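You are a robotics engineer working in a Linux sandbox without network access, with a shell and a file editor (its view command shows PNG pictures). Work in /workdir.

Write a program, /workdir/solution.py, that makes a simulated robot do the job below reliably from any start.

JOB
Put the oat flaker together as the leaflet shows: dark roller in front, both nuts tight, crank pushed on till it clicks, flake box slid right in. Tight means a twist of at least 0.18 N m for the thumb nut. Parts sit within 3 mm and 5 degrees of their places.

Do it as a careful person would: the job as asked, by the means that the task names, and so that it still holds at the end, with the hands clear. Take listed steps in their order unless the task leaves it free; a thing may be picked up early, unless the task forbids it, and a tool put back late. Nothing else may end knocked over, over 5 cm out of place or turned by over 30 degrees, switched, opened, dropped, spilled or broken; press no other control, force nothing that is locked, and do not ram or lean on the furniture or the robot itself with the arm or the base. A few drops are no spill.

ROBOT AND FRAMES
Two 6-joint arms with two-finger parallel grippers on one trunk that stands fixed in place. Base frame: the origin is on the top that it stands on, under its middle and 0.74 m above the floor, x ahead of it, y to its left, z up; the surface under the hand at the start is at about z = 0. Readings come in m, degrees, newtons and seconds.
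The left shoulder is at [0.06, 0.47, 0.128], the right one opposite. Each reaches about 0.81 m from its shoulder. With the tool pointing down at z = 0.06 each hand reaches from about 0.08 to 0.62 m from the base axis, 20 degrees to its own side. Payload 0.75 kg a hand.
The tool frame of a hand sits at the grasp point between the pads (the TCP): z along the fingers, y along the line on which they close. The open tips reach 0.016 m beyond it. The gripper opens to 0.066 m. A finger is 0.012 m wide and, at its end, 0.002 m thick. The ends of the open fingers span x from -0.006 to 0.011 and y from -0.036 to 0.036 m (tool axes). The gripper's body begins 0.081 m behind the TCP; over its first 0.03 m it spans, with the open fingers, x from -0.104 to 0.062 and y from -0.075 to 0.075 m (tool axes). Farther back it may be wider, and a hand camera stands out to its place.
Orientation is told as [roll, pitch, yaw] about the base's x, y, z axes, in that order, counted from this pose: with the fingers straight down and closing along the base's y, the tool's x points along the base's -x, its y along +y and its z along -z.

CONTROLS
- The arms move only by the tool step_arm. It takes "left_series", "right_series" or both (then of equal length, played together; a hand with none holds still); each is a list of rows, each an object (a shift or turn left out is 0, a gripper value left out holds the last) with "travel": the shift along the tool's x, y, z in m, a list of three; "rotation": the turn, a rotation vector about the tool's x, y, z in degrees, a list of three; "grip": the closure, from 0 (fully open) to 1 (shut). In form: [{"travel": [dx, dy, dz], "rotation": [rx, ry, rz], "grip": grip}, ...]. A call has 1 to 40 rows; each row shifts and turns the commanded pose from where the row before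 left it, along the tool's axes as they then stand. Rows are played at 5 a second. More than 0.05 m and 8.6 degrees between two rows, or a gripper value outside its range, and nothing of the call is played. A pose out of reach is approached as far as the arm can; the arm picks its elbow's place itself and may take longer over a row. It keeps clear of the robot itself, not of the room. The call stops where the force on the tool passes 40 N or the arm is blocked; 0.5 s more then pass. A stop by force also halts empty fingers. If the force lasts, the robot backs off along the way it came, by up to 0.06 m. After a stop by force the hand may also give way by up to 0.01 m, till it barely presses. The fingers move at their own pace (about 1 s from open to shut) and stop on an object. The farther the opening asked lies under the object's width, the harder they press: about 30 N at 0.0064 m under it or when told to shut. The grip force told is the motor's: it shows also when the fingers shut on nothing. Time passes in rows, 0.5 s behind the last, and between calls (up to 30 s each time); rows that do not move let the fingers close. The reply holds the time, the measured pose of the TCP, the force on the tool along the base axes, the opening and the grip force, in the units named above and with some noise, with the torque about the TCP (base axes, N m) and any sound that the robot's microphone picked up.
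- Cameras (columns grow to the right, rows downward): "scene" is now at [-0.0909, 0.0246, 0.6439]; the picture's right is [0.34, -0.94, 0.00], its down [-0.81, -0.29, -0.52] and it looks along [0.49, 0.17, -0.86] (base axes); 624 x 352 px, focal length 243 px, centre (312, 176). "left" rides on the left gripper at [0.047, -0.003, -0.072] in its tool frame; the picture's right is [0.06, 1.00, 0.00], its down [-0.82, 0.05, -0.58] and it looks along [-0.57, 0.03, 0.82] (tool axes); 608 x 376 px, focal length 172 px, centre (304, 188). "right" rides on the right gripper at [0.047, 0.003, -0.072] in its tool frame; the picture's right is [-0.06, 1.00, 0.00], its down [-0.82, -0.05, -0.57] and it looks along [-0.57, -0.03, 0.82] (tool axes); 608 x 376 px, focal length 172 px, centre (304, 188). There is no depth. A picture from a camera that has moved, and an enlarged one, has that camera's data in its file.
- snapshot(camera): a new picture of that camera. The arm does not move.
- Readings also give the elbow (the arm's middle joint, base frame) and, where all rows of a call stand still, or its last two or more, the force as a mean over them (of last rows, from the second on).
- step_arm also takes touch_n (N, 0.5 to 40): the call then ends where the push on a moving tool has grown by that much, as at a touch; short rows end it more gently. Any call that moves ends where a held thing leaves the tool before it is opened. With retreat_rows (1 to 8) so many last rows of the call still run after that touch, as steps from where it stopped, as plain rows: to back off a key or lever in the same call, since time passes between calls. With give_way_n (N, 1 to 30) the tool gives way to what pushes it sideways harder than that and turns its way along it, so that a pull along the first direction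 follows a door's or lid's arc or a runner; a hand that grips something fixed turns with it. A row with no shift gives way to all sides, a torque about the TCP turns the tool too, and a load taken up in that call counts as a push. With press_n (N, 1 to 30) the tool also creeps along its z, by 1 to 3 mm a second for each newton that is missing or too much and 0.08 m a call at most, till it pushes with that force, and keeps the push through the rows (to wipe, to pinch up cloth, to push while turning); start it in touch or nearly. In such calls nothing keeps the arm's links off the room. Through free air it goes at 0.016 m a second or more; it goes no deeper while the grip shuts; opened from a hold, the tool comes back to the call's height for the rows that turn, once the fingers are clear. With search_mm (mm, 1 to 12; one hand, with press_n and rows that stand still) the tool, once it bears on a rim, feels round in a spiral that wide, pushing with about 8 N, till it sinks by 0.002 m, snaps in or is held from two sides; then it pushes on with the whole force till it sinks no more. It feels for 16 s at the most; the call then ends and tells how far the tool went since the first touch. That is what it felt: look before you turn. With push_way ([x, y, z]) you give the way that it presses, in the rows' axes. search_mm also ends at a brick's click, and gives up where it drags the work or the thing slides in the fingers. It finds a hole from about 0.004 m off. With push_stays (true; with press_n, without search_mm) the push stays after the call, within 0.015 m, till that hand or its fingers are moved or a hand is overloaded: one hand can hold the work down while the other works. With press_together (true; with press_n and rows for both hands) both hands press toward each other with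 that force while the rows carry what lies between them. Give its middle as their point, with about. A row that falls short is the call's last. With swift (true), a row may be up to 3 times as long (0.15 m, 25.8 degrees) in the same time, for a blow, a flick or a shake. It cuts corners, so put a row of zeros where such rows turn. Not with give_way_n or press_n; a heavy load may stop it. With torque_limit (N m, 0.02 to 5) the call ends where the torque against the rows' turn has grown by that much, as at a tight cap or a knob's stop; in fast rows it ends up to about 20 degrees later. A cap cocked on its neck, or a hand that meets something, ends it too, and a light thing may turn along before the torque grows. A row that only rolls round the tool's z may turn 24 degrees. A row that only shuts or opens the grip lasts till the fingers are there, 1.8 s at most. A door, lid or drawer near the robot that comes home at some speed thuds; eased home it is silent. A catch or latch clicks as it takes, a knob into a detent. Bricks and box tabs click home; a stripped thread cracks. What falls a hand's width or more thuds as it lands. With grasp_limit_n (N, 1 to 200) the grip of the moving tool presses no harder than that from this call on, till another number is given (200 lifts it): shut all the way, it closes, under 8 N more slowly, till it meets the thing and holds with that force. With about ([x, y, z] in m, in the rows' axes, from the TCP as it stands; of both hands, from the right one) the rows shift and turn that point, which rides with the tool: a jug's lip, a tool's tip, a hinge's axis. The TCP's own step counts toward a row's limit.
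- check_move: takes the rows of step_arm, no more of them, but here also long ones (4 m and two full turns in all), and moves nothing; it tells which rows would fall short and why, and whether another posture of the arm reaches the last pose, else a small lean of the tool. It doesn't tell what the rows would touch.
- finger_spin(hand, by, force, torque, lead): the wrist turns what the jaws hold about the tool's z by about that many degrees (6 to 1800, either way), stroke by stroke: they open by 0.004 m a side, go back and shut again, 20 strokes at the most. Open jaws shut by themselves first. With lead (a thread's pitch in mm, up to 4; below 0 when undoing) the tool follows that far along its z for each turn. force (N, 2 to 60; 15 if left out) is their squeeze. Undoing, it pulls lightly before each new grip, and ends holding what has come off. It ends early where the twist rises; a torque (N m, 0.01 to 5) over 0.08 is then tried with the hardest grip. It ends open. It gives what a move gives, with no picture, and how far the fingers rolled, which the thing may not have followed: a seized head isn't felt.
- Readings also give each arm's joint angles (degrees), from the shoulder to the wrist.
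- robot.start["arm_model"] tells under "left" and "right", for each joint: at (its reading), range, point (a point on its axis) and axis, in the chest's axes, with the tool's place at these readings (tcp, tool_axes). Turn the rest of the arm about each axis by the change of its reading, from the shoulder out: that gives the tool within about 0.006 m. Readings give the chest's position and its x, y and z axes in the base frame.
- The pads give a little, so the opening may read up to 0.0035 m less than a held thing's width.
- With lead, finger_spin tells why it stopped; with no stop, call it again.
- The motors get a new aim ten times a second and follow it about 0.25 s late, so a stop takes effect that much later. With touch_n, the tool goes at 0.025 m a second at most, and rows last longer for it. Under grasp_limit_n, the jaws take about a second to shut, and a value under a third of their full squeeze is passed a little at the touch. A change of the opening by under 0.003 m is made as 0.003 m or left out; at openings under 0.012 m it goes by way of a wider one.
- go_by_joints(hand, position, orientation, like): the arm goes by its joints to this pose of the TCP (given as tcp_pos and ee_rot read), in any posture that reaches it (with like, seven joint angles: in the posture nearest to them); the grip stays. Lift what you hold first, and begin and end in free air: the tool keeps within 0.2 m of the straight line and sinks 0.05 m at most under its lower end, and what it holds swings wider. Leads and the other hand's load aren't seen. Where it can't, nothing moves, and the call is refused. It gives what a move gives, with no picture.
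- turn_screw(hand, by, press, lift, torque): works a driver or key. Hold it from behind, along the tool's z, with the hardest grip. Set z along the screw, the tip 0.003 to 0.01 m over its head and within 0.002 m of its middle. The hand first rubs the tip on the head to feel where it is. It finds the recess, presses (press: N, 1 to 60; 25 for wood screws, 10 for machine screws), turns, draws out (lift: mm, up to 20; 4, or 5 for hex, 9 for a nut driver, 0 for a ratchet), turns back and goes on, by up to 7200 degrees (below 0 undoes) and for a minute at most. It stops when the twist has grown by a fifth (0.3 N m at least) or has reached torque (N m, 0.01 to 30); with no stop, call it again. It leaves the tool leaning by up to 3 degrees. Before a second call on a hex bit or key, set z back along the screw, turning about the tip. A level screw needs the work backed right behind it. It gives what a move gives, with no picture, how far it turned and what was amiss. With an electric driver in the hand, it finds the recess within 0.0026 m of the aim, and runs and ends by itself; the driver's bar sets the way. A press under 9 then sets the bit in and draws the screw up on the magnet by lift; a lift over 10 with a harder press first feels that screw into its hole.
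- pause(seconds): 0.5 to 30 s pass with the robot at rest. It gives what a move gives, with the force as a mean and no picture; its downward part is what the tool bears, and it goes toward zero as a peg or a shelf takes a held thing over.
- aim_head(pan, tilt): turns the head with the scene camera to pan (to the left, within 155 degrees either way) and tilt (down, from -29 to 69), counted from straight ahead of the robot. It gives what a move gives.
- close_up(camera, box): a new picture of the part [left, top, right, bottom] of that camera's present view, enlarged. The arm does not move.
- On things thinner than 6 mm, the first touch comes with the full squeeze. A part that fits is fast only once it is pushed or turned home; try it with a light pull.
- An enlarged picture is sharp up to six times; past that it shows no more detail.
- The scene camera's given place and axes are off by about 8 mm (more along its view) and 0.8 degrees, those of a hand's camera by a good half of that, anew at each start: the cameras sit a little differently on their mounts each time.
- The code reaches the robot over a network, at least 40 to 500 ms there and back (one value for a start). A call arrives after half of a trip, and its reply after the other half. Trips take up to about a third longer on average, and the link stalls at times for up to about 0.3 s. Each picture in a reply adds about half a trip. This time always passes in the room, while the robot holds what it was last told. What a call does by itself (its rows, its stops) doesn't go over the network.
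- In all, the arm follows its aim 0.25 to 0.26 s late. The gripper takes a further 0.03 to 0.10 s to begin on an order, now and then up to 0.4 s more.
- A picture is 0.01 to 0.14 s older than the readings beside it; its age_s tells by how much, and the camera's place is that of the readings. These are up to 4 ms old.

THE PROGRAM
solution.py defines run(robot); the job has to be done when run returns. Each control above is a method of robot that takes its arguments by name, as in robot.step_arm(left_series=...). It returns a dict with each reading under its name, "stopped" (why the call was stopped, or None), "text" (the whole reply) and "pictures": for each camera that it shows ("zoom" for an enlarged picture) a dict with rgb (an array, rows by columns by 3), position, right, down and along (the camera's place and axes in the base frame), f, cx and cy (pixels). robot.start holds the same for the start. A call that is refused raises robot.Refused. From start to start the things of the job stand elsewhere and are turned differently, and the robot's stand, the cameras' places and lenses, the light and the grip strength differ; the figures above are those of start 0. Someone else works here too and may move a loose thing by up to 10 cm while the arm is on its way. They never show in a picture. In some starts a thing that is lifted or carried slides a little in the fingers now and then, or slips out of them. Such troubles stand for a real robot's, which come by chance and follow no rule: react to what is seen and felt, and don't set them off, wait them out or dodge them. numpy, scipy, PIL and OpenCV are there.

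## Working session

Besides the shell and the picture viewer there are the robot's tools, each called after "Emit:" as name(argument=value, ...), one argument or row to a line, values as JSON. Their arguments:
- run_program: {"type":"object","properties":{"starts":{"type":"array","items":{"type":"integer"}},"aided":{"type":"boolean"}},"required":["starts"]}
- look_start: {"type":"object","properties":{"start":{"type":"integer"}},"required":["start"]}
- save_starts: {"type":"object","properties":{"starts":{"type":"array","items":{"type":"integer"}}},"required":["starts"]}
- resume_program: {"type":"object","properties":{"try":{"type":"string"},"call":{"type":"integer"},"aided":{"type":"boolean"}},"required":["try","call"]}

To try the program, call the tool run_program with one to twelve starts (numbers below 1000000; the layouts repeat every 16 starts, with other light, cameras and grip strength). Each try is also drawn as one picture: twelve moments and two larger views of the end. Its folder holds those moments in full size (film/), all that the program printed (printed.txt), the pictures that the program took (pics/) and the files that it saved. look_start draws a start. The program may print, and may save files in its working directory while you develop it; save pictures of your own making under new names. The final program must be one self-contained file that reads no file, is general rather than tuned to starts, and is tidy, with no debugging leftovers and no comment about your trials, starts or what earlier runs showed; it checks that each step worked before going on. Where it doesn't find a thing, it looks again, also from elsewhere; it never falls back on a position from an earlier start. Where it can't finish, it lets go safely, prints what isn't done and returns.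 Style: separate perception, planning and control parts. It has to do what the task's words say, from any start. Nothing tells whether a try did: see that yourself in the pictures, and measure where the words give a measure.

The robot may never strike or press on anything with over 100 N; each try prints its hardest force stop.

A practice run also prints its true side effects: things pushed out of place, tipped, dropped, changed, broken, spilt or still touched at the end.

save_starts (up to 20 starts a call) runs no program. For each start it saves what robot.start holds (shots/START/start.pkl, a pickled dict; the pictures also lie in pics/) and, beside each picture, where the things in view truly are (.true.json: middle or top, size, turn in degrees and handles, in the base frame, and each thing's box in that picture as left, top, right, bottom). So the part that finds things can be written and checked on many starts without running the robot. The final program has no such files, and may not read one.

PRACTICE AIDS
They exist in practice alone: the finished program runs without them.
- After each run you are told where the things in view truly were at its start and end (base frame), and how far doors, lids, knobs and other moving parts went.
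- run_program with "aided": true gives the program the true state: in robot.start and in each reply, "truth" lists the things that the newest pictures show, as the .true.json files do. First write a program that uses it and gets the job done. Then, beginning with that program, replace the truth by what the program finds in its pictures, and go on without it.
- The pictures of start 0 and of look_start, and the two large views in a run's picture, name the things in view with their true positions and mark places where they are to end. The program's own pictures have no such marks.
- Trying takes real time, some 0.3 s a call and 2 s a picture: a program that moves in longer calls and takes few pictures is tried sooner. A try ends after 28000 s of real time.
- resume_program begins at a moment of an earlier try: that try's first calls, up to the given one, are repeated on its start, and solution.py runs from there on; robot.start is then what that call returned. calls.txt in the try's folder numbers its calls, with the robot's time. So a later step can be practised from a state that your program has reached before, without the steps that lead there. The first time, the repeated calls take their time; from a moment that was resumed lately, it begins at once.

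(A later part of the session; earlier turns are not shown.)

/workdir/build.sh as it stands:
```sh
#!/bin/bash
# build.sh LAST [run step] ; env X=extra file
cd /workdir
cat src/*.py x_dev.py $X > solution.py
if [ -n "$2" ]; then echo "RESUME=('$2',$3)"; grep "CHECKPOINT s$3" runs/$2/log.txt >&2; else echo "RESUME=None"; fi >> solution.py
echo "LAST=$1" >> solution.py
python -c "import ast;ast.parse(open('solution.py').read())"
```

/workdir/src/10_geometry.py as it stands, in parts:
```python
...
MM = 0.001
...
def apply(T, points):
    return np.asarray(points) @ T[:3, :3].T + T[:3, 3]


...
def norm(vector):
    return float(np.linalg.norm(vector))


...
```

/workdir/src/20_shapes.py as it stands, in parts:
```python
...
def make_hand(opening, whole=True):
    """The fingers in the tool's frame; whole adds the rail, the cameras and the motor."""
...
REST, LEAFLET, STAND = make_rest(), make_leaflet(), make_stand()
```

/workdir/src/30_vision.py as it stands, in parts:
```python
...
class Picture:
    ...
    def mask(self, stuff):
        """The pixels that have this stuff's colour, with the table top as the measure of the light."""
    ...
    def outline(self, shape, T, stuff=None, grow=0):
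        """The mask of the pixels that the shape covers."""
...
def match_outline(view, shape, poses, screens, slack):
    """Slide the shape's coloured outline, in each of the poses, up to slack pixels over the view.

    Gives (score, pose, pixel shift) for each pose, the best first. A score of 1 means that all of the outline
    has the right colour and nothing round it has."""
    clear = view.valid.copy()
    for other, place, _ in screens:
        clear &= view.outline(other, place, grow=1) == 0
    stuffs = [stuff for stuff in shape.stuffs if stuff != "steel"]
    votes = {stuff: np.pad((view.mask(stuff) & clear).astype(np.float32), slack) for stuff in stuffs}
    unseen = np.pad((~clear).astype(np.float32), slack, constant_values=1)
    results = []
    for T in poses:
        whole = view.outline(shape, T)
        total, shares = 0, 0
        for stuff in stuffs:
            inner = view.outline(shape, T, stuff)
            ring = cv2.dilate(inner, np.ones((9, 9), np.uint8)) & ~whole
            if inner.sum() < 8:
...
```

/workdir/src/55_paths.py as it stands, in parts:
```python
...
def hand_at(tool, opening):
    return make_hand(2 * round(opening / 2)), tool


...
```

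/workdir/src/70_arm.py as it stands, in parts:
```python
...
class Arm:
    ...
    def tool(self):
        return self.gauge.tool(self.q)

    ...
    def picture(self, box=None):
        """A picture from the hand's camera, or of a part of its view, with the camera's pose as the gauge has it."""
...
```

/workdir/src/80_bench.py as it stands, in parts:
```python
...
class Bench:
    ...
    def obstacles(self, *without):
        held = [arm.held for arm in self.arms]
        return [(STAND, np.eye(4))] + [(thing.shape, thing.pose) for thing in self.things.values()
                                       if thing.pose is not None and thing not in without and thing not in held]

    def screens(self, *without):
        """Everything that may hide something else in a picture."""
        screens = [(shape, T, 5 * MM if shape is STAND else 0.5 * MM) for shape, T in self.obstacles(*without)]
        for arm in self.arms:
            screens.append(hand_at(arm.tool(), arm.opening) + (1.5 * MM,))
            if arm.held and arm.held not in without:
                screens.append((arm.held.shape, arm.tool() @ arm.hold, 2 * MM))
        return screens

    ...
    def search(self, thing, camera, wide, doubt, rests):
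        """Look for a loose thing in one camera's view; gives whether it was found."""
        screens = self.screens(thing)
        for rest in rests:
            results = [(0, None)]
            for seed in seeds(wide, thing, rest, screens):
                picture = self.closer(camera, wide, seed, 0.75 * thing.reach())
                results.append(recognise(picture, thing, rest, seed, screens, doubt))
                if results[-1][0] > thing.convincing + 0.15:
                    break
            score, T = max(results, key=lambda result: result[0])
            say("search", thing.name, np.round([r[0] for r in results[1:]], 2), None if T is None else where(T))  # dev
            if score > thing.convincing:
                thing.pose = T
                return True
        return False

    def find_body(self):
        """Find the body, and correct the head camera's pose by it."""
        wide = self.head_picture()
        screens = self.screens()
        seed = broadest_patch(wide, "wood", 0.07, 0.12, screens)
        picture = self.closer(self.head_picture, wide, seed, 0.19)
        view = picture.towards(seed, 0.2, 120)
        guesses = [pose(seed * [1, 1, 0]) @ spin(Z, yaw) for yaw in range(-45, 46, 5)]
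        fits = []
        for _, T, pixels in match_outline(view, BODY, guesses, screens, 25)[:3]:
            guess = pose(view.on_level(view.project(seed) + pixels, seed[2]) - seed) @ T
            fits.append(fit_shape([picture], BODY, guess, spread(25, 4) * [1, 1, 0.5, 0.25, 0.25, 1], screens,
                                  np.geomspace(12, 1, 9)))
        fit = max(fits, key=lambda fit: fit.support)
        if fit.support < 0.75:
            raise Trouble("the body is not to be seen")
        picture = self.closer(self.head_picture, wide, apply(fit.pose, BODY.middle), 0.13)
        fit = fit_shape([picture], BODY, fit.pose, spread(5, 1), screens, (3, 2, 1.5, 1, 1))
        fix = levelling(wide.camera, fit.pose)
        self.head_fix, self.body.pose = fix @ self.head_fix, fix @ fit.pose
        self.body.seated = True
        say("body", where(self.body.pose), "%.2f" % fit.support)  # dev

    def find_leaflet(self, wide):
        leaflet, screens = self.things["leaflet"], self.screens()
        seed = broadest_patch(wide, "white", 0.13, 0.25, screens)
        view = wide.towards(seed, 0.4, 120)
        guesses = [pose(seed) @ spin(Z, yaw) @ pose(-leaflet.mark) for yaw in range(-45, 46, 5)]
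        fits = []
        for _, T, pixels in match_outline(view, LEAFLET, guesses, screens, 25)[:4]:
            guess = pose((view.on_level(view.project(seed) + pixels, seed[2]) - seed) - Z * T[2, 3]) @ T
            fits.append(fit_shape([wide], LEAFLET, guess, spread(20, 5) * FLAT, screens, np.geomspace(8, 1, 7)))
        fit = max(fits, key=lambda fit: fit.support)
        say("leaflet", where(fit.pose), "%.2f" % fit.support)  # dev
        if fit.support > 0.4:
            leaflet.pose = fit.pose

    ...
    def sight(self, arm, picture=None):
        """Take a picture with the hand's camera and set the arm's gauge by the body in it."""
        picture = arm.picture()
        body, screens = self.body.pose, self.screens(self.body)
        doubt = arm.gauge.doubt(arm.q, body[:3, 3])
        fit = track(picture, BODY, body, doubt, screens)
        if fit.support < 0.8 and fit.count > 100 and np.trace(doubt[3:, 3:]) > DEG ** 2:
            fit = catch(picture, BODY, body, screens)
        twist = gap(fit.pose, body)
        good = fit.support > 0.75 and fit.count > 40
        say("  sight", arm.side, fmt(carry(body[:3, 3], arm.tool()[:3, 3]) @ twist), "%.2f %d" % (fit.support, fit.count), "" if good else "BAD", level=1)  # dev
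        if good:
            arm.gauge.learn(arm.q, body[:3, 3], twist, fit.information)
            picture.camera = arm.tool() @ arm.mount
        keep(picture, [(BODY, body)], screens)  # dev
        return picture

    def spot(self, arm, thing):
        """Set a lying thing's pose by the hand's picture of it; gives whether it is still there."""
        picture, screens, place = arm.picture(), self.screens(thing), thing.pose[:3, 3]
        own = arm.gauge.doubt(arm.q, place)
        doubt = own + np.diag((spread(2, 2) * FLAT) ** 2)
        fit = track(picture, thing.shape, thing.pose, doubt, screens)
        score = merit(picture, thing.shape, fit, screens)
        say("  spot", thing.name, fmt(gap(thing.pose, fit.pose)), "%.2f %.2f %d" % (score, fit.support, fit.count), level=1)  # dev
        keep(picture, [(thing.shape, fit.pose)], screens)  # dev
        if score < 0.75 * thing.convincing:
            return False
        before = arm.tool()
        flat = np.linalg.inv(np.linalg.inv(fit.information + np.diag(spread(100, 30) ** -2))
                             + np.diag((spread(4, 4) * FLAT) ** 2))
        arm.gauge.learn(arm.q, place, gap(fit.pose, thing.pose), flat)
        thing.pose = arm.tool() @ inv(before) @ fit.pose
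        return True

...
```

```bash
cd /workdir && python - <<'E'
import re
p='src/80_bench.py'; s=open(p).read()
s=s.replace('''    def screens(self, *without):
        """Everything that may hide something else in a picture."""
        screens = [(shape, T, 5 * MM if shape is STAND else 0.5 * MM) for shape, T in self.obstacles(*without)]
        for arm in self.arms:
            screens.append(hand_at(arm.tool(), arm.opening) + (1.5 * MM,))
''','''    def screens(self, viewer, *without):
        """Everything that may hide something else from the camera of the arm viewer, or of the head."""
        screens = [(shape, T, 5 * MM if shape is STAND else 0.5 * MM) for shape, T in self.obstacles(*without)]
        for arm in self.arms:
            screens.append((make_hand(round(arm.opening), arm is not viewer), arm.tool(), 1.5 * MM))
''')
s=s.replace("screens = self.screens(thing)\n        for rest","screens = self.screens(None, thing)\n        for rest")
s=s.replace("screens = self.screens()\n","screens = self.screens(None)\n").replace('self.things["leaflet"], self.screens()','self.things["leaflet"], self.screens(None)')
s=s.replace("self.screens(self.body)","self.screens(arm, self.body)").replace("arm.picture(), self.screens(thing)","arm.picture(), self.screens(arm, thing)").replace("        screens = self.screens(thing)\n        guess","        screens = self.screens(arm, thing)\n        guess")
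open(p,'w').write(s)
p='src/90_job.py'; s=open(p).read()
s=s.replace("self.screens(thing)","self.screens(arm, thing)")
open(p,'w').write(s)
E
grep -n "screens(" src/8*.py src/9*.py; ./build.sh 5
```

```text
src/80_bench.py:24:    def screens(self, viewer, *without):
src/80_bench.py:52:        screens = self.screens(None, thing)
src/80_bench.py:70:        screens = self.screens(None)
src/80_bench.py:91:        leaflet, screens = self.things["leaflet"], self.screens(None)
src/80_bench.py:118:        body, screens = self.body.pose, self.screens(arm, self.body)
src/80_bench.py:134:        picture, screens, place = arm.picture(), self.screens(arm, thing), thing.pose[:3, 3]
src/80_bench.py:153:        screens = self.screens(arm, thing)
src/90_job.py:41:        fit = track(picture, thing.shape, thing.pose, np.diag(spread(2, 2) ** 2), self.screens(arm, thing))
src/90_job.py:42:        keep(picture, [(thing.shape, fit.pose)], self.screens(arm, thing), again=True)  # dev
```

Emit:
run_program(
  starts=[4],
)

```text
start 4: the program ran to its end; ended at 32 s after 30 calls; force stops 0; side effects: none; picture: runs/010_start4/film.png
truly, at the start (base frame, m): dark drive roller middle [0.196, 0.213, 0.026], turned 149.0 degrees; pale roller middle [0.266, 0.181, 0.026], turned 149.0 degrees; bearing keeper middle [0.436, 0.141, 0.024], turned 146.0 degrees; bearing keeper middle [0.441, 0.252, 0.024], turned -124.0 degrees; hopper middle [0.483, -0.176, 0.028], turned 34.0 degrees; flake box middle [0.245, 0.432, 0.022], turned 158.0 degrees; thumb nut middle [0.221, -0.276, 0.007], turned -100.0 degrees; thumb nut middle [0.327, -0.26, 0.007], turned 83.0 degrees; crank middle [0.272, -0.161, 0.01], turned -22.0 degrees; roller rest middle [0.232, 0.201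, 0.006], turned -121.0 degrees
truly, at the end (base frame, m): dark drive roller middle [0.196, 0.213, 0.026], turned 149.0 degrees; pale roller middle [0.266, 0.181, 0.026], turned 149.0 degrees; bearing keeper middle [0.436, 0.141, 0.024], turned 146.0 degrees; bearing keeper middle [0.441, 0.252, 0.024], turned -124.0 degrees; hopper middle [0.483, -0.176, 0.028], turned 34.0 degrees; flake box middle [0.245, 0.432, 0.022], turned 158.0 degrees; thumb nut middle [0.221, -0.276, 0.007], turned -100.0 degrees; thumb nut middle [0.327, -0.26, 0.007], turned 83.0 degrees; crank middle [0.272, -0.161, 0.01], turned -22.0 degrees; roller rest middle [0.232, 0.201, 0.006], turned -121.0 degrees; lid middle [0.67, -0.53, 0.167], turned -90.0 degrees
self.fetch(self.things[name], fitting), tolerance)
                                              ~~~~~~~~~~^^^^^^^^^^^^^^^^^^^^^^^^^^^^
  File "solution.py", line 1577, in fetch
    self.pick(thing, plan)
    ~~~~~~~~~^^^^^^^^^^^^^
  File "solution.py", line 1481, in pick
    raise Trouble(f"the {thing.name} is no longer where it was")
<run_path>.Trouble: the dark roller is no longer where it was
```

```bash
cd /workdir && sed -n '15,34p' runs/010_start4/log.txt; cat > m.py <<'E'
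import sys,cv2,numpy as np,glob
# m.py run cols scale k1 k2 ...   montage of overlay pictures
run=glob.glob('/workdir/runs/%s*'%sys.argv[1])[0]; nc=int(sys.argv[2]); sc=float(sys.argv[3])
ims=[]
for k in sys.argv[4:]:
    crop=None
    if ':' in k: k,c=k.split(':'); crop=list(map(int,c.split(',')))
    f=glob.glob(f'{run}/k{int(k):03d}.jpg')[0] if k.isdigit() else glob.glob(f'{run}/{k}')[0]
    im=cv2.imread(f)
    if crop: im=im[crop[1]:crop[3],crop[0]:crop[2]]
    im=cv2.resize(im,None,fx=sc,fy=sc,interpolation=cv2.INTER_AREA); cv2.putText(im,k[-14:],(4,16),0,0.55,(0,255,255),2); ims.append(im)
h=max(i.shape[0] for i in ims); w=max(i.shape[1] for i in ims); nr=(len(ims)+nc-1)//nc
M=np.zeros((nr*h,nc*w,3),np.uint8)
for k,i in enumerate(ims): M[k//nc*h:k//nc*h+i.shape[0],k%nc*w:k%nc*w+i.shape[1]]=i
cv2.imwrite('/workdir/tmp/m.jpg',M,[1,88]); print(M.shape)
E
ls runs/010_start4/k*.jpg
```

```text
22   8 CHECKPOINT s0 call 22
22   8 PLAN dark roller left 7.8 direct
23  20    move left dq [ 50.04  16.3   -3.94  -1.04 -46.71  57.59] err [ 0.05  1.13 -0.63 -0.34  0.5   0.17] F [-1.1  2.2 -0.8]
24  20   sight left [ -6.2  -1.7  -1.6 | 2.11 -0.99 -2.19] 0.94 899 
25  23    move left dq [ -1.4   34.6  -50.02   1.55  38.19 -59.02] err [0.09 0.27 0.03 0.45 0.11 0.09] F [-3.2  5.  -3.4]
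26  23   sight left [  1.1  -0.4  -0.5 |-0.99  0.36 -0.98] 0.96 808 
27  27    move left dq [  0.5   -0.19  -0.3   -1.58   0.01 121.22] err [ 0.    0.06 -0.37 -0.34  0.22 -0.32] F [-0.3  0.8 -3.2]
28  27   sight left [  0.5   1.9  -0.4 |-0.22  0.10 -0.13] 0.96 817 
29  32    move left dq [  -2.39  -33.74   78.62    5.65  -36.36 -123.64] err [ 0.11 -0.76  0.36  0.49 -0.28  0.06] F [ 1.3 -3.5 -0.3]
30  32   spot dark roller [  1.5   0.9  -1.1 | 0.28 -0.29 -0.47] 0.10 0.94 460
30  32 Traceback (most recent call last):
  File "solution.py", line 1656, in run
    step(); dump(job,'s%d'%i)
    ~~~~^^
  File "solution.py", line 1597, in step
    self.lower_in(self.things[name], fitting, self.fetch(self.things[name], fitting), tolerance)
                                              ~~~~~~~~~~^^^^^^^^^^^^^^^^^^^^^^^^^^^^
  File "solution.py", line 1577, in fetch
    self.pick(thing, plan)
    ~~~~~~~~~^^^^^^^^^^^^^
runs/010_start4/k024.jpg
runs/010_start4/k026.jpg
runs/010_start4/k028.jpg
runs/010_start4/k030.jpg
```

```bash
cd /workdir && python m.py 010_start4 2 0.6 24 26 28 30
```

```text
(902, 1460, 3)
```

View /workdir/tmp/m.jpg

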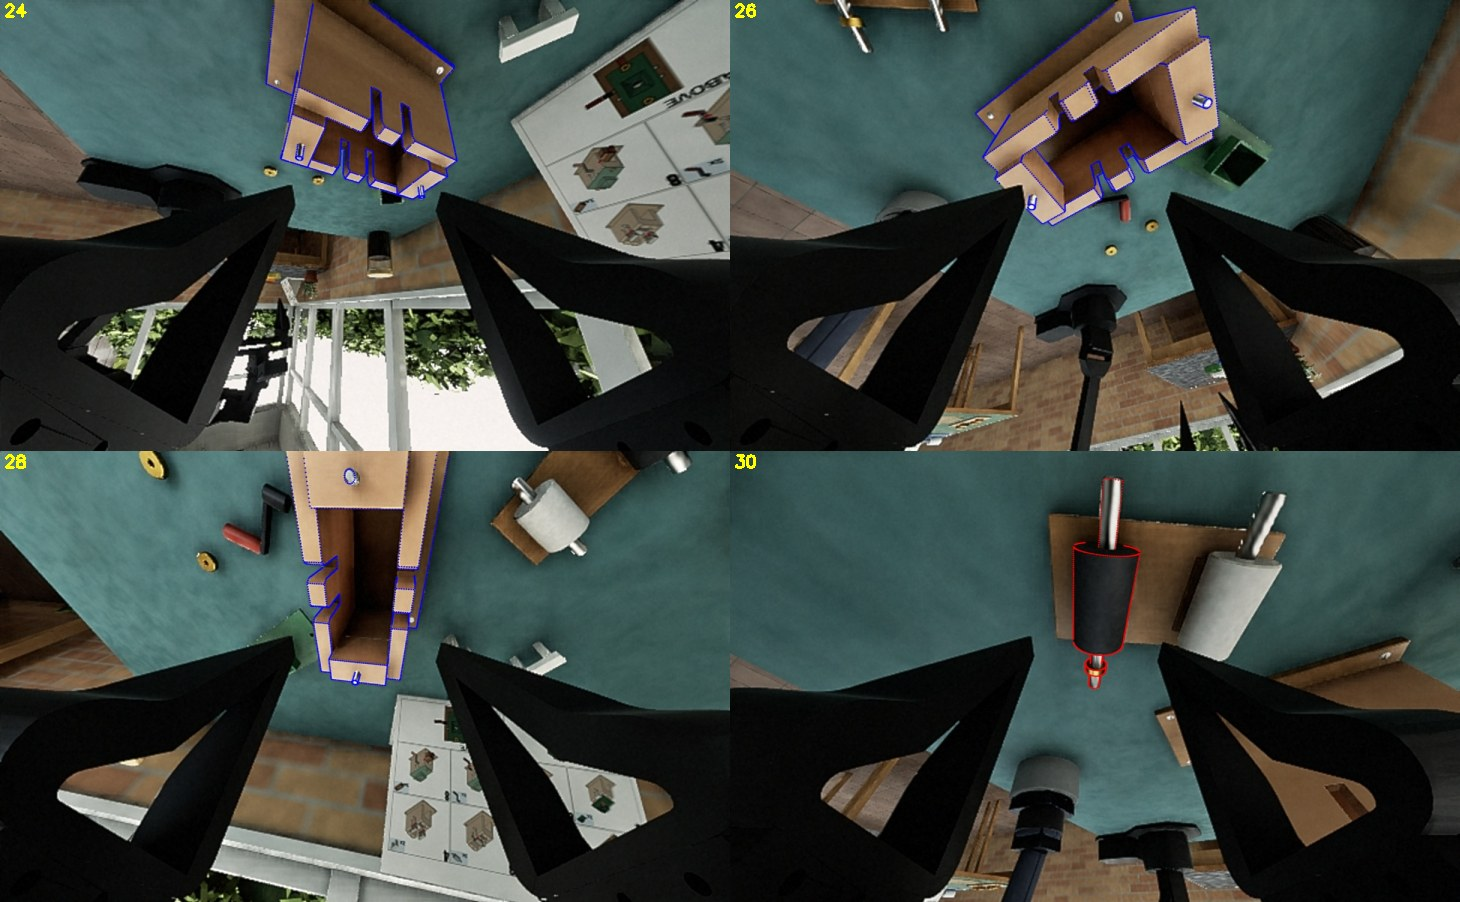

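```bash
cd /workdir && python - <<'E'
p='src/30_vision.py'; s=open(p).read()
old=s[s.index("    clear = view.valid.copy()"):s.index("    unseen = np.pad")]
new='''    eye, middle = view.camera[:3, 3], apply(poses[0], shape.middle)
    stuffs = [stuff for stuff in shape.stuffs if stuff != "steel"]
    clear, votes = view.valid.copy(), {stuff: view.mask(stuff) for stuff in stuffs}
    for other, place, _ in screens:
        skin = apply(place, other.skin)
        if skin[:, 2].max() > min(middle[2], eye[2]) and np.linalg.norm(skin - eye, axis=1).min() < norm(middle - eye):
            clear &= view.outline(other, place, grow=1) == 0
        for stuff in set(stuffs) & set(other.stuffs):
            votes[stuff] &= view.outline(other, place, stuff, grow=1) == 0
    votes = {stuff: np.pad((mask & clear).astype(np.float32), slack) for stuff, mask in votes.items()}
'''
s=s.replace(old,new); open(p,'w').write(s)
E
./build.sh 5 010_start4 0
```

```text
22   8 CHECKPOINT s0 call 22
```

Emit:
resume_program(
  try="010_start4",
  call=22,
)

```text
start 4: the program ran to its end; ended at 210 s after 187 calls; force stops 0; side effects: none; picture: runs/011_start4/film.png
truly, at the start (base frame, m): dark drive roller middle [0.196, 0.213, 0.026], turned 149.0 degrees; pale roller middle [0.266, 0.181, 0.026], turned 149.0 degrees; bearing keeper middle [0.436, 0.141, 0.024], turned 146.0 degrees; bearing keeper middle [0.441, 0.252, 0.024], turned -124.0 degrees; hopper middle [0.483, -0.176, 0.028], turned 34.0 degrees; flake box middle [0.245, 0.432, 0.022], turned 158.0 degrees; thumb nut middle [0.221, -0.276, 0.007], turned -100.0 degrees; thumb nut middle [0.327, -0.26, 0.007], turned 83.0 degrees; crank middle [0.272, -0.161, 0.01], turned -22.0 degrees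; roller rest middle [0.232, 0.201, 0.006], turned -121.0 degrees
truly, at the end (base frame, m): dark drive roller middle [0.301, -0.01, 0.098], turned -180.0 degrees; pale roller middle [0.339, -0.001, 0.098], turned -180.0 degrees; bearing keeper middle [0.321, 0.04, 0.128], turned 90.0 degrees; bearing keeper middle [0.32, -0.041, 0.128], turned 90.0 degrees; hopper middle [0.32, 0.0, 0.18], turned -90.0 degrees; flake box middle [0.245, 0.432, 0.022], turned 158.0 degrees; thumb nut middle [0.221, -0.276, 0.007], turned -100.0 degrees; thumb nut middle [0.327, -0.26, 0.007], turned 83.0 degrees; crank middle [0.272, -0.161, 0.01], turned -22.0 degrees; roller rest middle [0.232, 0.201, 0.006], turned -121.0 degrees
```

```bash
cd /workdir && grep -v "  move" runs/011_start4/log.txt | cut -c1-150
```

```text
22   8 PLAN dark roller left 7.8 direct
24  20   sight left [ -6.1  -1.6  -1.6 | 2.11 -1.02 -2.18] 0.94 901 
26  23   sight left [  0.9  -0.3  -0.4 |-1.02  0.38 -0.91] 0.95 809 
28  27   sight left [  0.8   1.7  -0.5 |-0.26  0.17 -0.18] 0.98 819 
30  32   spot dark roller [  1.3   1.1  -1.4 | 0.21 -0.27 -0.21] 0.76 0.97 463
32  33   spot dark roller [ -0.4  -0.5   0.4 | 0.24 -0.12  0.15] 0.76 0.96 452
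34  35   spot dark roller [  0.3   0.3   0.6 | 0.13 -0.07 -0.20] 0.70 0.96 420
34  35   at grasp [  2.0   0.9   0.7 | 0.03 -0.34 -0.75]
36  36   spot dark roller [ -0.3  -0.0   0.1 | 0.04 -0.00  0.18] 0.73 0.95 415
36  36   at grasp [ -0.9  -0.7   1.3 |-0.03  0.03  0.42]
37  37   closed 35.0 of 36.0
39  39   hold dark roller [ -0.1  -0.3  -0.2 | 0.23 -0.01 -0.46] 0.95 404 w 35.0
41  43   sight left [  0.6  -0.3   0.5 |-0.27 -0.05 -0.11] 0.95 416 
41  43   hold dark roller [  0.1   0.1  -0.2 |-0.13  0.12  0.48] 0.96 417 w 35.0
43  44   sight left [ -0.0  -0.3  -0.4 | 0.00 -0.01 -0.03] 0.97 377 
43  44   hold dark roller [ -0.0   0.0  -0.0 |-0.09  0.02  0.09] 0.96 417 w 35.0
43  44   align [ -1.3   0.8   6.8 |-0.57  0.02  0.24]
45  46   sight left [  0.0  -0.1  -0.0 |-0.01  0.01  0.00] 0.96 368 
45  46   hold dark roller [  0.0  -0.0  -0.0 |-0.05 -0.03  0.01] 0.97 414 w 35.0
45  46   align [  1.6  -1.7   4.1 |-1.11 -0.74 -0.18]
47  47   sight left [ -0.1   0.4   0.1 | 0.04  0.01 -0.00] 0.96 406 
47  47   hold dark roller [ -0.0  -0.0   0.1 |-0.11  0.01  0.01] 0.97 413 w 35.0
47  47   align [ -2.6   0.5  -3.5 | 0.68  0.52  0.20]
49  48   sight left [  0.1  -0.2   0.1 |-0.03 -0.02 -0.01] 0.97 401 
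49  48   hold dark roller [  0.0  -0.0  -0.0 |-0.05 -0.01 -0.00] 0.95 413 w 35.0
49  48   align [  1.2  -0.2  -4.2 | 0.16 -0.10  0.01]
51  49   sight left [  0.1  -0.1   0.1 |-0.03 -0.02  0.01] 0.96 397 
51  49   hold dark roller [ -0.0  -0.0  -0.0 |-0.06  0.07  0.00] 0.96 411 w 35.0
51  49   align [ -2.2   1.0  -1.4 | 0.31  0.66 -0.01]
53  51   sight left [  0.2  -0.4  -0.0 |-0.11 -0.04  0.02] 0.97 380 
53  51   hold dark roller [ -0.0  -0.0   0.0 |-0.08 -0.04  0.01] 0.96 411 w 35.0
53  51   align [  1.8  -1.2   2.0 |-0.72 -0.41 -0.06]
55  52   sight left [ -0.3   0.2   0.0 | 0.02  0.01 -0.02] 0.97 408 
55  52   hold dark roller [  0.0   0.0   0.0 |-0.15  0.04 -0.04] 0.95 413 w 35.0
55  52   align [ -0.6   1.9  -0.6 | 0.62 -0.21  0.02]
57  54   sight left [  0.1   0.1  -0.2 | 0.01  0.03 -0.06] 0.94 377 
57  54   hold dark roller [ -0.1  -0.0   0.0 | 0.08 -0.27  0.07] 0.94 353 w 35.0
57  54   down 47.53333333333333 [  0.1  -0.6 -10.9 | 0.69  0.44 -0.26] [ 4.8  -7.9  -0.5   0.06  0.07 -0.08]
59  55   sight left [ -0.1  -0.0  -0.1 | 0.00 -0.01  0.05] 0.94 443 
59  55   hold dark roller [  0.0  -0.2  -0.0 | 0.28 -0.10 -0.64] 0.93 256 w 35.0
59  55   down 27.766666666666666 [  0.1  -1.4  -5.4 | 0.77  0.50 -0.05] [ 2.7  -5.6  -0.4   0.04  0.1  -0.04]
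61  57   sight left [  0.2  -0.2  -0.1 | 0.00 -0.03  0.05] 0.90 479 
61  57   hold dark roller [  0.4  -0.3   0.9 |-0.50 -1.17 -0.45] 0.85 206 w 35.0
61  57   down 8.0 [ -0.2  -2.7  -0.9 |-0.88 -0.42  0.44] [ 2.   -7.7   5.    0.57  0.01 -0.15]
64  60   sight left [  0.0  -0.1   0.2 |-0.04 -0.02 -0.03] 0.97 616 
64  60 seated dark roller [ -0.3  -1.4  -0.6 |-0.05  0.05 -0.37] 0.92 221
64  60 CHECKPOINT s1 call 64
64  60 PLAN pale roller left 6.0 direct
66  68   spot pale roller [  0.8  -1.0   0.3 | 0.06 -0.06  0.55] 0.85 0.91 333
68  69   spot pale roller [  0.0  -0.0  -0.1 | 0.12 -0.03 -0.52] 0.83 0.87 366
70  71   spot pale roller [ -0.0  -0.0  -0.1 | 0.17 -0.05 -0.38] 0.84 0.90 355
70  71   at grasp [  1.6   1.2  -0.8 | 0.07 -0.34 -0.64]
72  72   spot pale roller [ -0.1   0.2  -0.2 | 0.08 -0.00  0.27] 0.86 0.92 354
72  72   at grasp [ -0.5  -2.0   0.9 |-0.16  0.08  0.77]
74  73   spot pale roller [  0.1  -0.0  -0.1 | 0.06  0.02 -0.39] 0.85 0.91 351
74  73   at grasp [  0.8   0.8   1.3 | 0.44 -0.01 -1.09]
75  75   closed 35.2 of 36.0
77  76   hold pale roller [ -0.6  -0.4  -0.1 |-0.28 -0.25  0.38] 0.91 334 w 35.2
79  80   sight left [ -0.1   0.9   0.0 |-0.12 -0.13  0.01] 0.93 431 
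79  80   hold pale roller [  0.0   0.1  -0.1 |-0.35  0.30  0.71] 0.93 347 w 35.2
81  82   sight left [  0.1  -0.1   0.4 |-0.06 -0.02 -0.00] 0.94 421 
81  82   hold pale roller [ -0.0   0.0   0.1 |-0.19 -0.01  0.10] 0.86 347 w 35.2
81  82   align [ -0.3   0.6   7.8 |-0.48 -0.40  0.13]
83  83   sight left [ -0.3   0.2  -0.4 | 0.01 -0.03  0.01] 0.94 437 
83  83   hold pale roller [  0.0  -0.1  -0.0 |-0.19  0.04 -0.01] 0.90 342 w 35.2
83  83   align [  0.6  -0.8   2.6 |-0.24 -0.45  0.16]
85  84   sight left [  0.0  -0.1  -0.1 |-0.03 -0.02 -0.01] 0.93 445 
85  84   hold pale roller [  0.0  -0.0  -0.1 |-0.17  0.01 -0.08] 0.89 341 w 35.2
85  84   align [  1.2  -0.5   0.7 |-0.17 -0.21  0.11]
87  86   sight left [ -0.0  -0.2  -0.1 |-0.00 -0.02 -0.00] 0.93 440 
87  86   hold pale roller [ -0.0   0.0   0.1 |-0.16 -0.06 -0.01] 0.88 342 w 35.2
87  86   align [ -0.2  -0.0   0.0 |-0.01  0.05 -0.23]
89  87   sight left [ -0.0   0.4   0.2 |-0.00 -0.00 -0.00] 0.94 408 
89  87   hold pale roller [ -0.2   0.0   0.1 |-0.18 -0.21 -0.07] 0.87 338 w 35.2
89  87   down 51.2 [ -0.3  -1.8   4.6 |-0.49  0.17 -0.17] [ 4.6  -7.3   1.7   0.1  -0.01 -0.01]
91  89   sight left [ -0.1   0.1  -0.1 | 0.00 -0.02  0.01] 0.92 405 
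91  89   hold pale roller [  0.1  -0.1  -0.1 |-0.16  0.26  0.13] 0.88 296 w 35.2
91  89   down 35.1 [  1.7  -1.6   8.9 |-1.17 -0.53 -0.20] [ 3.2  -4.    0.    0.15  0.05 -0.05]
93  91   sight left [  0.2   0.2  -0.2 |-0.00 -0.07  0.04] 0.96 398 
93  91   hold pale roller [  0.6  -0.2  -1.0 |-0.02  2.32 -0.69] 0.87 247 w 35.2
93  91   down 19.0 [  0.3  -2.3  10.9 |-2.95 -0.84  0.31] [-1.1   1.4   1.3   0.1   0.08 -0.06]
96  94   sight left [ -0.1   0.0   0.2 |-0.02  0.03 -0.03] 0.94 593 
96  94 seated pale roller [  0.7  -1.1  -0.4 | 0.48  0.36  1.61] 0.96 262
96  94 CHECKPOINT s2 call 96
96  94 PLAN first keeper left 2.6 direct
98  98   spot first keeper [  0.1  -0.8   1.2 | 0.16 -0.10  0.12] 0.90 0.98 168
100  99   spot first keeper [ -0.1   0.3  -0.2 |-0.08  0.07  0.04] 0.90 0.96 168
102 101   spot first keeper [ -0.2  -0.1  -0.5 |-0.07  0.03 -0.10] 0.97 1.00 168
102 101   at grasp [ -0.1  -0.2  -1.6 |-0.08  0.28  0.05]
103 102   closed 15.0 of 16.0
105 104   hold first keeper [  2.7  -0.6   0.2 | 0.05 -4.52 -0.16] 1.00 138 w 15.0
107 108   sight left [  0.2   0.0  -0.1 | 0.02  0.05 -0.10] 0.97 381 
107 108   hold first keeper [  0.4   0.1  -0.5 |-0.21 -0.47 -0.10] 0.99 137 w 15.0
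109 110   sight left [  0.3  -0.0  -0.1 | 0.00  0.04 -0.03] 0.97 389 
109 110   hold first keeper [ -0.0  -0.0  -0.6 |-0.10  1.67 -0.06] 0.89 119 w 15.0
109 110   align [ -0.9   1.0  -2.9 | 0.08 -1.65 -0.02]
111 111   sight left [  0.1   0.2  -0.1 |-0.00  0.05 -0.04] 0.97 390 
111 111   hold first keeper [  0.0  -0.1  -0.1 |-0.12  0.19 -0.17] 0.89 140 w 15.0
111 111   align [ -0.3  -3.5  -0.2 |-1.88 -1.20 -0.70]
113 112   sight left [  0.1  -0.1  -0.1 |-0.02  0.04 -0.04] 0.96 392 
113 112   hold first keeper [  0.0   0.0   0.3 |-0.15 -0.59  0.18] 0.88 139 w 15.0
113 112   align [ -1.7   1.2   4.9 |-0.09  0.70  0.64]
115 114   sight left [  0.1  -0.1  -0.0 |-0.02  0.04  0.00] 0.96 385 
115 114   hold first keeper [ -0.1   0.0   0.4 |-0.11 -0.85 -0.02] 0.95 139 w 14.8
115 114   align [  2.5  -1.1   2.1 |-0.29  0.28 -0.42]
117 115   sight left [  0.1   0.0  -0.1 |-0.00  0.02 -0.02] 0.98 392 
117 115   hold first keeper [  0.0   0.0  -0.7 |-0.19  1.58  0.13] 0.85 119 w 14.8
117 115   align [ -0.1   2.1  -0.1 | 0.93 -0.87  0.17]
119 116   sight left [  0.3  -0.2  -0.1 |-0.03  0.01 -0.02] 0.97 392 
119 116   hold first keeper [ -0.1  -0.0   0.8 |-0.09 -1.71 -0.12] 0.98 130 w 14.8
119 116   align [ -1.3  -2.8   1.0 |-0.88  1.87 -0.43]
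121 118   sight left [ -0.2   0.4  -0.1 | 0.01  0.04 -0.06] 0.97 389 
121 118   hold first keeper [  0.1  -0.0   0.1 |-0.13 -0.44  0.02] 0.96 121 w 14.8
121 118   align [  0.4   1.7   0.1 | 0.90  0.62  0.59]
123 119   sight left [  0.1  -0.1   0.1 |-0.02  0.02 -0.03] 0.97 396 
123 119   hold first keeper [  0.0  -0.1  -0.7 |-0.05  1.72 -0.09] 0.93 124 w 14.8
123 119   down 29.333333333333336 [ -0.4   0.8   3.9 |-0.37  1.63  0.30] [ 1.7  -2.1   1.9   0.09  0.03 -0.02]
125 121   sight left [  0.1   0.5  -0.1 |-0.02 -0.00 -0.01] 0.97 362 
125 121   hold first keeper [ -0.1  -0.0  -0.1 |-0.03  0.28  0.10] 0.88 139 w 14.8
125 121   down 14.666666666666668 [  0.7   1.4   1.6 |-0.15  0.12  0.41] [ 4.3  -6.8   1.2   0.08  0.11 -0.03]
127 122   sight left [  0.2  -0.1   0.1 |-0.06  0.02 -0.00] 0.99 345 
127 122   hold first keeper [ -0.1   0.0   0.5 |-0.01 -0.94 -0.35] 0.88 140 w 14.8
127 122   down 0.0 [  1.2   0.5   1.7 |-0.14 -1.02  0.06] [ 0.6  -1.    9.6   0.19 -0.04  0.03]
130 125   sight left [ -0.0  -0.1  -0.1 |-0.03  0.03 -0.01] 0.97 517 
130 125 seated first keeper [ -0.4   0.3   2.0 |-0.22  0.54  0.04] 1.00 152
130 125 CHECKPOINT s3 call 130
130 125 PLAN second keeper left 4.7 direct
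132 128   spot second keeper [  0.0  -0.0   0.4 | 0.01  0.01 -0.04] 0.91 1.00 152
134 130   spot second keeper [  0.1   0.3   0.3 | 0.01  0.00  0.12] 0.95 1.00 152
136 131   spot second keeper [ -0.2   0.0  -0.6 | 0.02  0.03 -0.24] 0.97 1.00 152
136 131   at grasp [  1.2   1.5  -0.4 | 0.15 -0.24 -0.45]
138 132   spot second keeper [ -0.0  -0.0  -0.2 | 0.03  0.04  0.05] 0.96 1.00 152
138 132   at grasp [ -0.5  -1.9   0.1 |-0.17 -0.09  0.15]
140 134   spot second keeper [  0.2  -0.2   0.1 | 0.04  0.04 -0.06] 0.96 1.00 152
140 134   at grasp [  1.2   1.4   0.8 |-0.02 -0.09 -0.37]
141 135   closed 14.8 of 16.0
143 137   hold second keeper [ -0.6  -0.2   0.9 | 0.39  2.48 -1.12] 0.99 122 w 14.8
145 143   sight left [  0.4   0.1  -0.3 |-0.01 -0.08 -0.08] 0.95 254 
145 143   hold second keeper [  0.2  -0.1  -1.2 |-0.09  0.42  0.04] 0.98 131 w 14.8
147 145   sight left [ -0.3   0.0  -0.1 |-0.01 -0.04 -0.02] 0.96 273 
147 145   hold second keeper [  0.1   0.1  -0.1 | 0.01 -0.21 -0.10] 0.95 131 w 14.8
147 145   align [  1.5  -2.0   9.0 |-0.67 -0.64 -0.51]
149 146   sight left [  0.1  -0.2  -0.0 |-0.05 -0.03  0.01] 0.98 250 
149 146   hold second keeper [ -0.1   0.0   0.1 |-0.12  0.67 -0.11] 0.95 131 w 14.8
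149 146   align [  0.3  -1.3   2.9 |-0.33  0.80  0.20]
151 148   sight left [  0.0   0.1  -0.0 |-0.02 -0.04  0.00] 0.97 268 
151 148   hold second keeper [ -0.2  -0.1   0.1 | 0.03  0.77  0.10] 0.98 130 w 14.8
151 148   align [ -1.5  -0.9   1.2 |-0.14  2.30 -0.24]
153 149   sight left [ -0.0  -0.1   0.0 |-0.03 -0.04  0.03] 0.96 265 
153 149   hold second keeper [ -0.2   0.1   0.1 | 0.15  0.63 -0.22] 0.98 129 w 14.8
153 149   align [  1.0   1.3   2.7 | 0.74  0.74  0.44]
155 150   sight left [ -0.1  -0.1  -0.1 |-0.01 -0.03 -0.04] 0.96 256 
155 150   hold second keeper [  0.0   0.0  -0.2 | 0.18  0.40  0.12] 0.98 131 w 14.8
155 150   align [ -0.8  -2.8  -2.3 | 0.29  1.85 -0.80]
157 152   sight left [ -0.1   0.2   0.0 |-0.00 -0.04  0.00] 0.95 274 
157 152   hold second keeper [ -0.2  -0.1  -0.3 | 0.11  1.77 -0.33] 0.98 131 w 14.8
157 152   align [  0.4   3.3  -0.8 | 1.49  2.47  0.37]
159 153   sight left [ -0.1  -0.1   0.0 |-0.04 -0.04  0.03] 0.97 251 
159 153   hold second keeper [ -0.0   0.1   0.4 | 0.08 -0.71  0.28] 0.98 132 w 14.8
159 153   align [ -0.1  -0.1  -1.2 |-0.27 -0.71  0.12]
161 154   sight left [ -0.1   0.1  -0.2 |-0.02 -0.04 -0.04] 0.95 255 
161 154   hold second keeper [  0.2  -0.1  -0.4 |-0.13 -0.25  0.23] 0.96 132 w 14.8
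161 154   down 29.333333333333336 [  3.0   0.5  -5.2 | 0.25  0.08 -0.00] [ 4.   -9.4   0.8   0.1   0.03  0.02]
163 156   sight left [  0.1   0.1  -0.1 |-0.04 -0.04  0.00] 0.95 247 
163 156   hold second keeper [ -0.0   0.0   0.3 | 0.13 -0.46 -0.08] 0.98 132 w 14.8
163 156   down 14.666666666666668 [  2.5  -1.2   2.9 |-0.47  0.12  0.45] [ 2.   -4.2   0.8  -0.03 -0.02 -0.02]
165 158   sight left [ -0.0   0.1   0.1 |-0.00 -0.01 -0.00] 0.97 242 
165 158   hold second keeper [  0.1   0.1   0.1 | 0.20  0.20 -0.30] 0.98 133 w 14.8
165 158   down 0.0 [  1.7  -3.0   7.3 |-0.49 -0.66  0.63] [ 1.1  -5.9   6.4   0.15 -0.22  0.05]
168 160   sight left [  0.2  -0.3   0.1 | 0.05 -0.04 -0.06] 0.97 380 
168 160 seated second keeper [  0.3  -1.4   1.3 | 0.86 -0.63  1.89] 0.99 152
168 160 CHECKPOINT s4 call 168
168 160 PLAN hopper right 1.3 direct
171 168   sight right [-10.6   1.4   1.5 |-0.77 -0.13  2.14] 0.89 778 
173 171   sight right [  2.4  -4.3  -2.0 | 1.14  0.47  0.64] 0.97 542 
175 176   sight right [ -0.1  -1.3   0.2 | 0.17  0.18  0.03] 0.97 562 
177 179   spot hopper [  0.4   1.3   0.3 | 0.07  0.13  0.14] 0.61 0.94 545
179 180   spot hopper [ -0.1  -0.2  -0.3 |-0.06 -0.01 -0.08] 0.58 0.89 550
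181 182   spot hopper [ -0.3   0.4   0.1 | 0.11  0.06  0.06] 0.59 0.93 419
181 182   at grasp [ -0.2  -1.0  -0.5 |-0.32  0.12  0.14]
182 184   closed 55.8 of 56.0
184 185   hold hopper [ -0.9  -0.3  -2.4 |-0.15  0.57 -0.15] 0.94 419 w 55.8
186 192   sight right [  0.0   0.0   0.0 | 0.00  0.00  0.00] 0.00 0 BAD
186 192   hold hopper [ -0.1  -0.1  -0.3 |-0.14 -0.72  0.15] 0.97 418 w 55.8
188 194   sight right [  0.0   0.0   0.0 | 0.00  0.00  0.00] 0.00 0 BAD
188 194   hold hopper [  0.0  -0.0   0.1 | 0.03  0.10  0.05] 0.94 419 w 55.8
188 194   align [ -0.7  -1.3   4.6 | 0.06 -0.46 -0.50]
190 195   sight right [  0.0   0.0   0.0 | 0.00  0.00  0.00] 0.00 0 BAD
190 195   hold hopper [ -0.0   0.0  -0.0 |-0.03 -0.08 -0.02] 0.94 418 w 55.8
190 195   align [  0.2   1.2   2.3 | 0.36  0.09  0.26]
192 197   sight right [  0.0   0.0   0.0 | 0.00  0.00  0.00] 0.00 0 BAD
192 197   hold hopper [  0.0   0.0   0.0 | 0.04  0.02  0.02] 0.95 418 w 55.8
192 197   align [  0.3  -1.2   0.3 |-0.54  0.05 -0.36]
194 198   sight right [  0.0   0.0   0.0 | 0.00  0.00  0.00] 0.00 0 BAD
194 198   hold hopper [  0.0  -0.0   0.0 |-0.01  0.04  0.05] 0.94 419 w 55.8
194 198   align [  0.9   3.7   0.1 | 0.35 -0.22  0.40]
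196 200   sight right [  0.0   0.0   0.0 | 0.00  0.00  0.00] 0.00 0 BAD
196 200   hold hopper [ -0.0   0.0  -0.1 | 0.01 -0.06 -0.07] 0.96 418 w 55.8
196 200   align [ -0.4  -1.6  -5.2 |-1.05  0.22 -0.24]
198 201   sight right [  0.0   0.0   0.0 | 0.00  0.00  0.00] 0.00 0 BAD
198 201   hold hopper [  0.0  -0.0   0.1 |-0.04  0.08  0.03] 0.93 419 w 55.8
198 201   align [ -0.4   1.5   3.3 | 0.54 -0.21  0.55]
200 202   sight right [  0.0   0.0   0.0 | 0.00  0.00  0.00] 0.00 0 BAD
200 202   hold hopper [ -0.0   0.0  -0.0 | 0.03 -0.08 -0.03] 0.95 418 w 55.8
200 202   align [  0.5  -3.0   3.7 |-0.12 -0.17 -0.60]
202 204   sight right [  0.0   0.0   0.0 | 0.00  0.00  0.00] 0.00 0 BAD
202 204   hold hopper [  0.0   0.0  -0.0 | 0.02  0.01 -0.00] 0.95 418 w 55.8
202 204   down 15.333333333333332 [  2.4   0.8   2.1 | 0.47 -0.61 -0.14] [ 3.8   8.7   0.   -0.09  0.09  0.  ]
204 205   sight right [  0.0   0.0   0.0 | 0.00  0.00  0.00] 0.00 0 BAD
204 205   hold hopper [ -0.1   0.0   0.0 | 0.01  0.22  0.00] 0.96 418 w 55.8
204 205   down 7.666666666666666 [  1.9   0.8   8.0 | 1.01 -0.41 -0.28] [ 2.8   5.1   0.    0.01 -0.13  0.01]
206 207   sight right [  0.0   0.0   0.0 | 0.00  0.00  0.00] 0.00 0 BAD
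206 207   hold hopper [ -0.1  -0.0   0.0 | 0.05  0.42  0.05] 0.95 420 w 55.8
206 207   down 0.0 [  1.8   0.8  15.8 | 1.72 -0.47 -0.28] [ 0.    3.2  12.2  -0.19  0.21 -0.08]
209 209   sight right [  0.1  -0.1   0.1 |-0.01 -0.02 -0.01] 1.00 4 BAD
209 209 seated hopper [  0.1   0.7  -0.6 | 0.06 -0.64 -0.34] 0.88 591
209 209 CHECKPOINT s5 call 209
```

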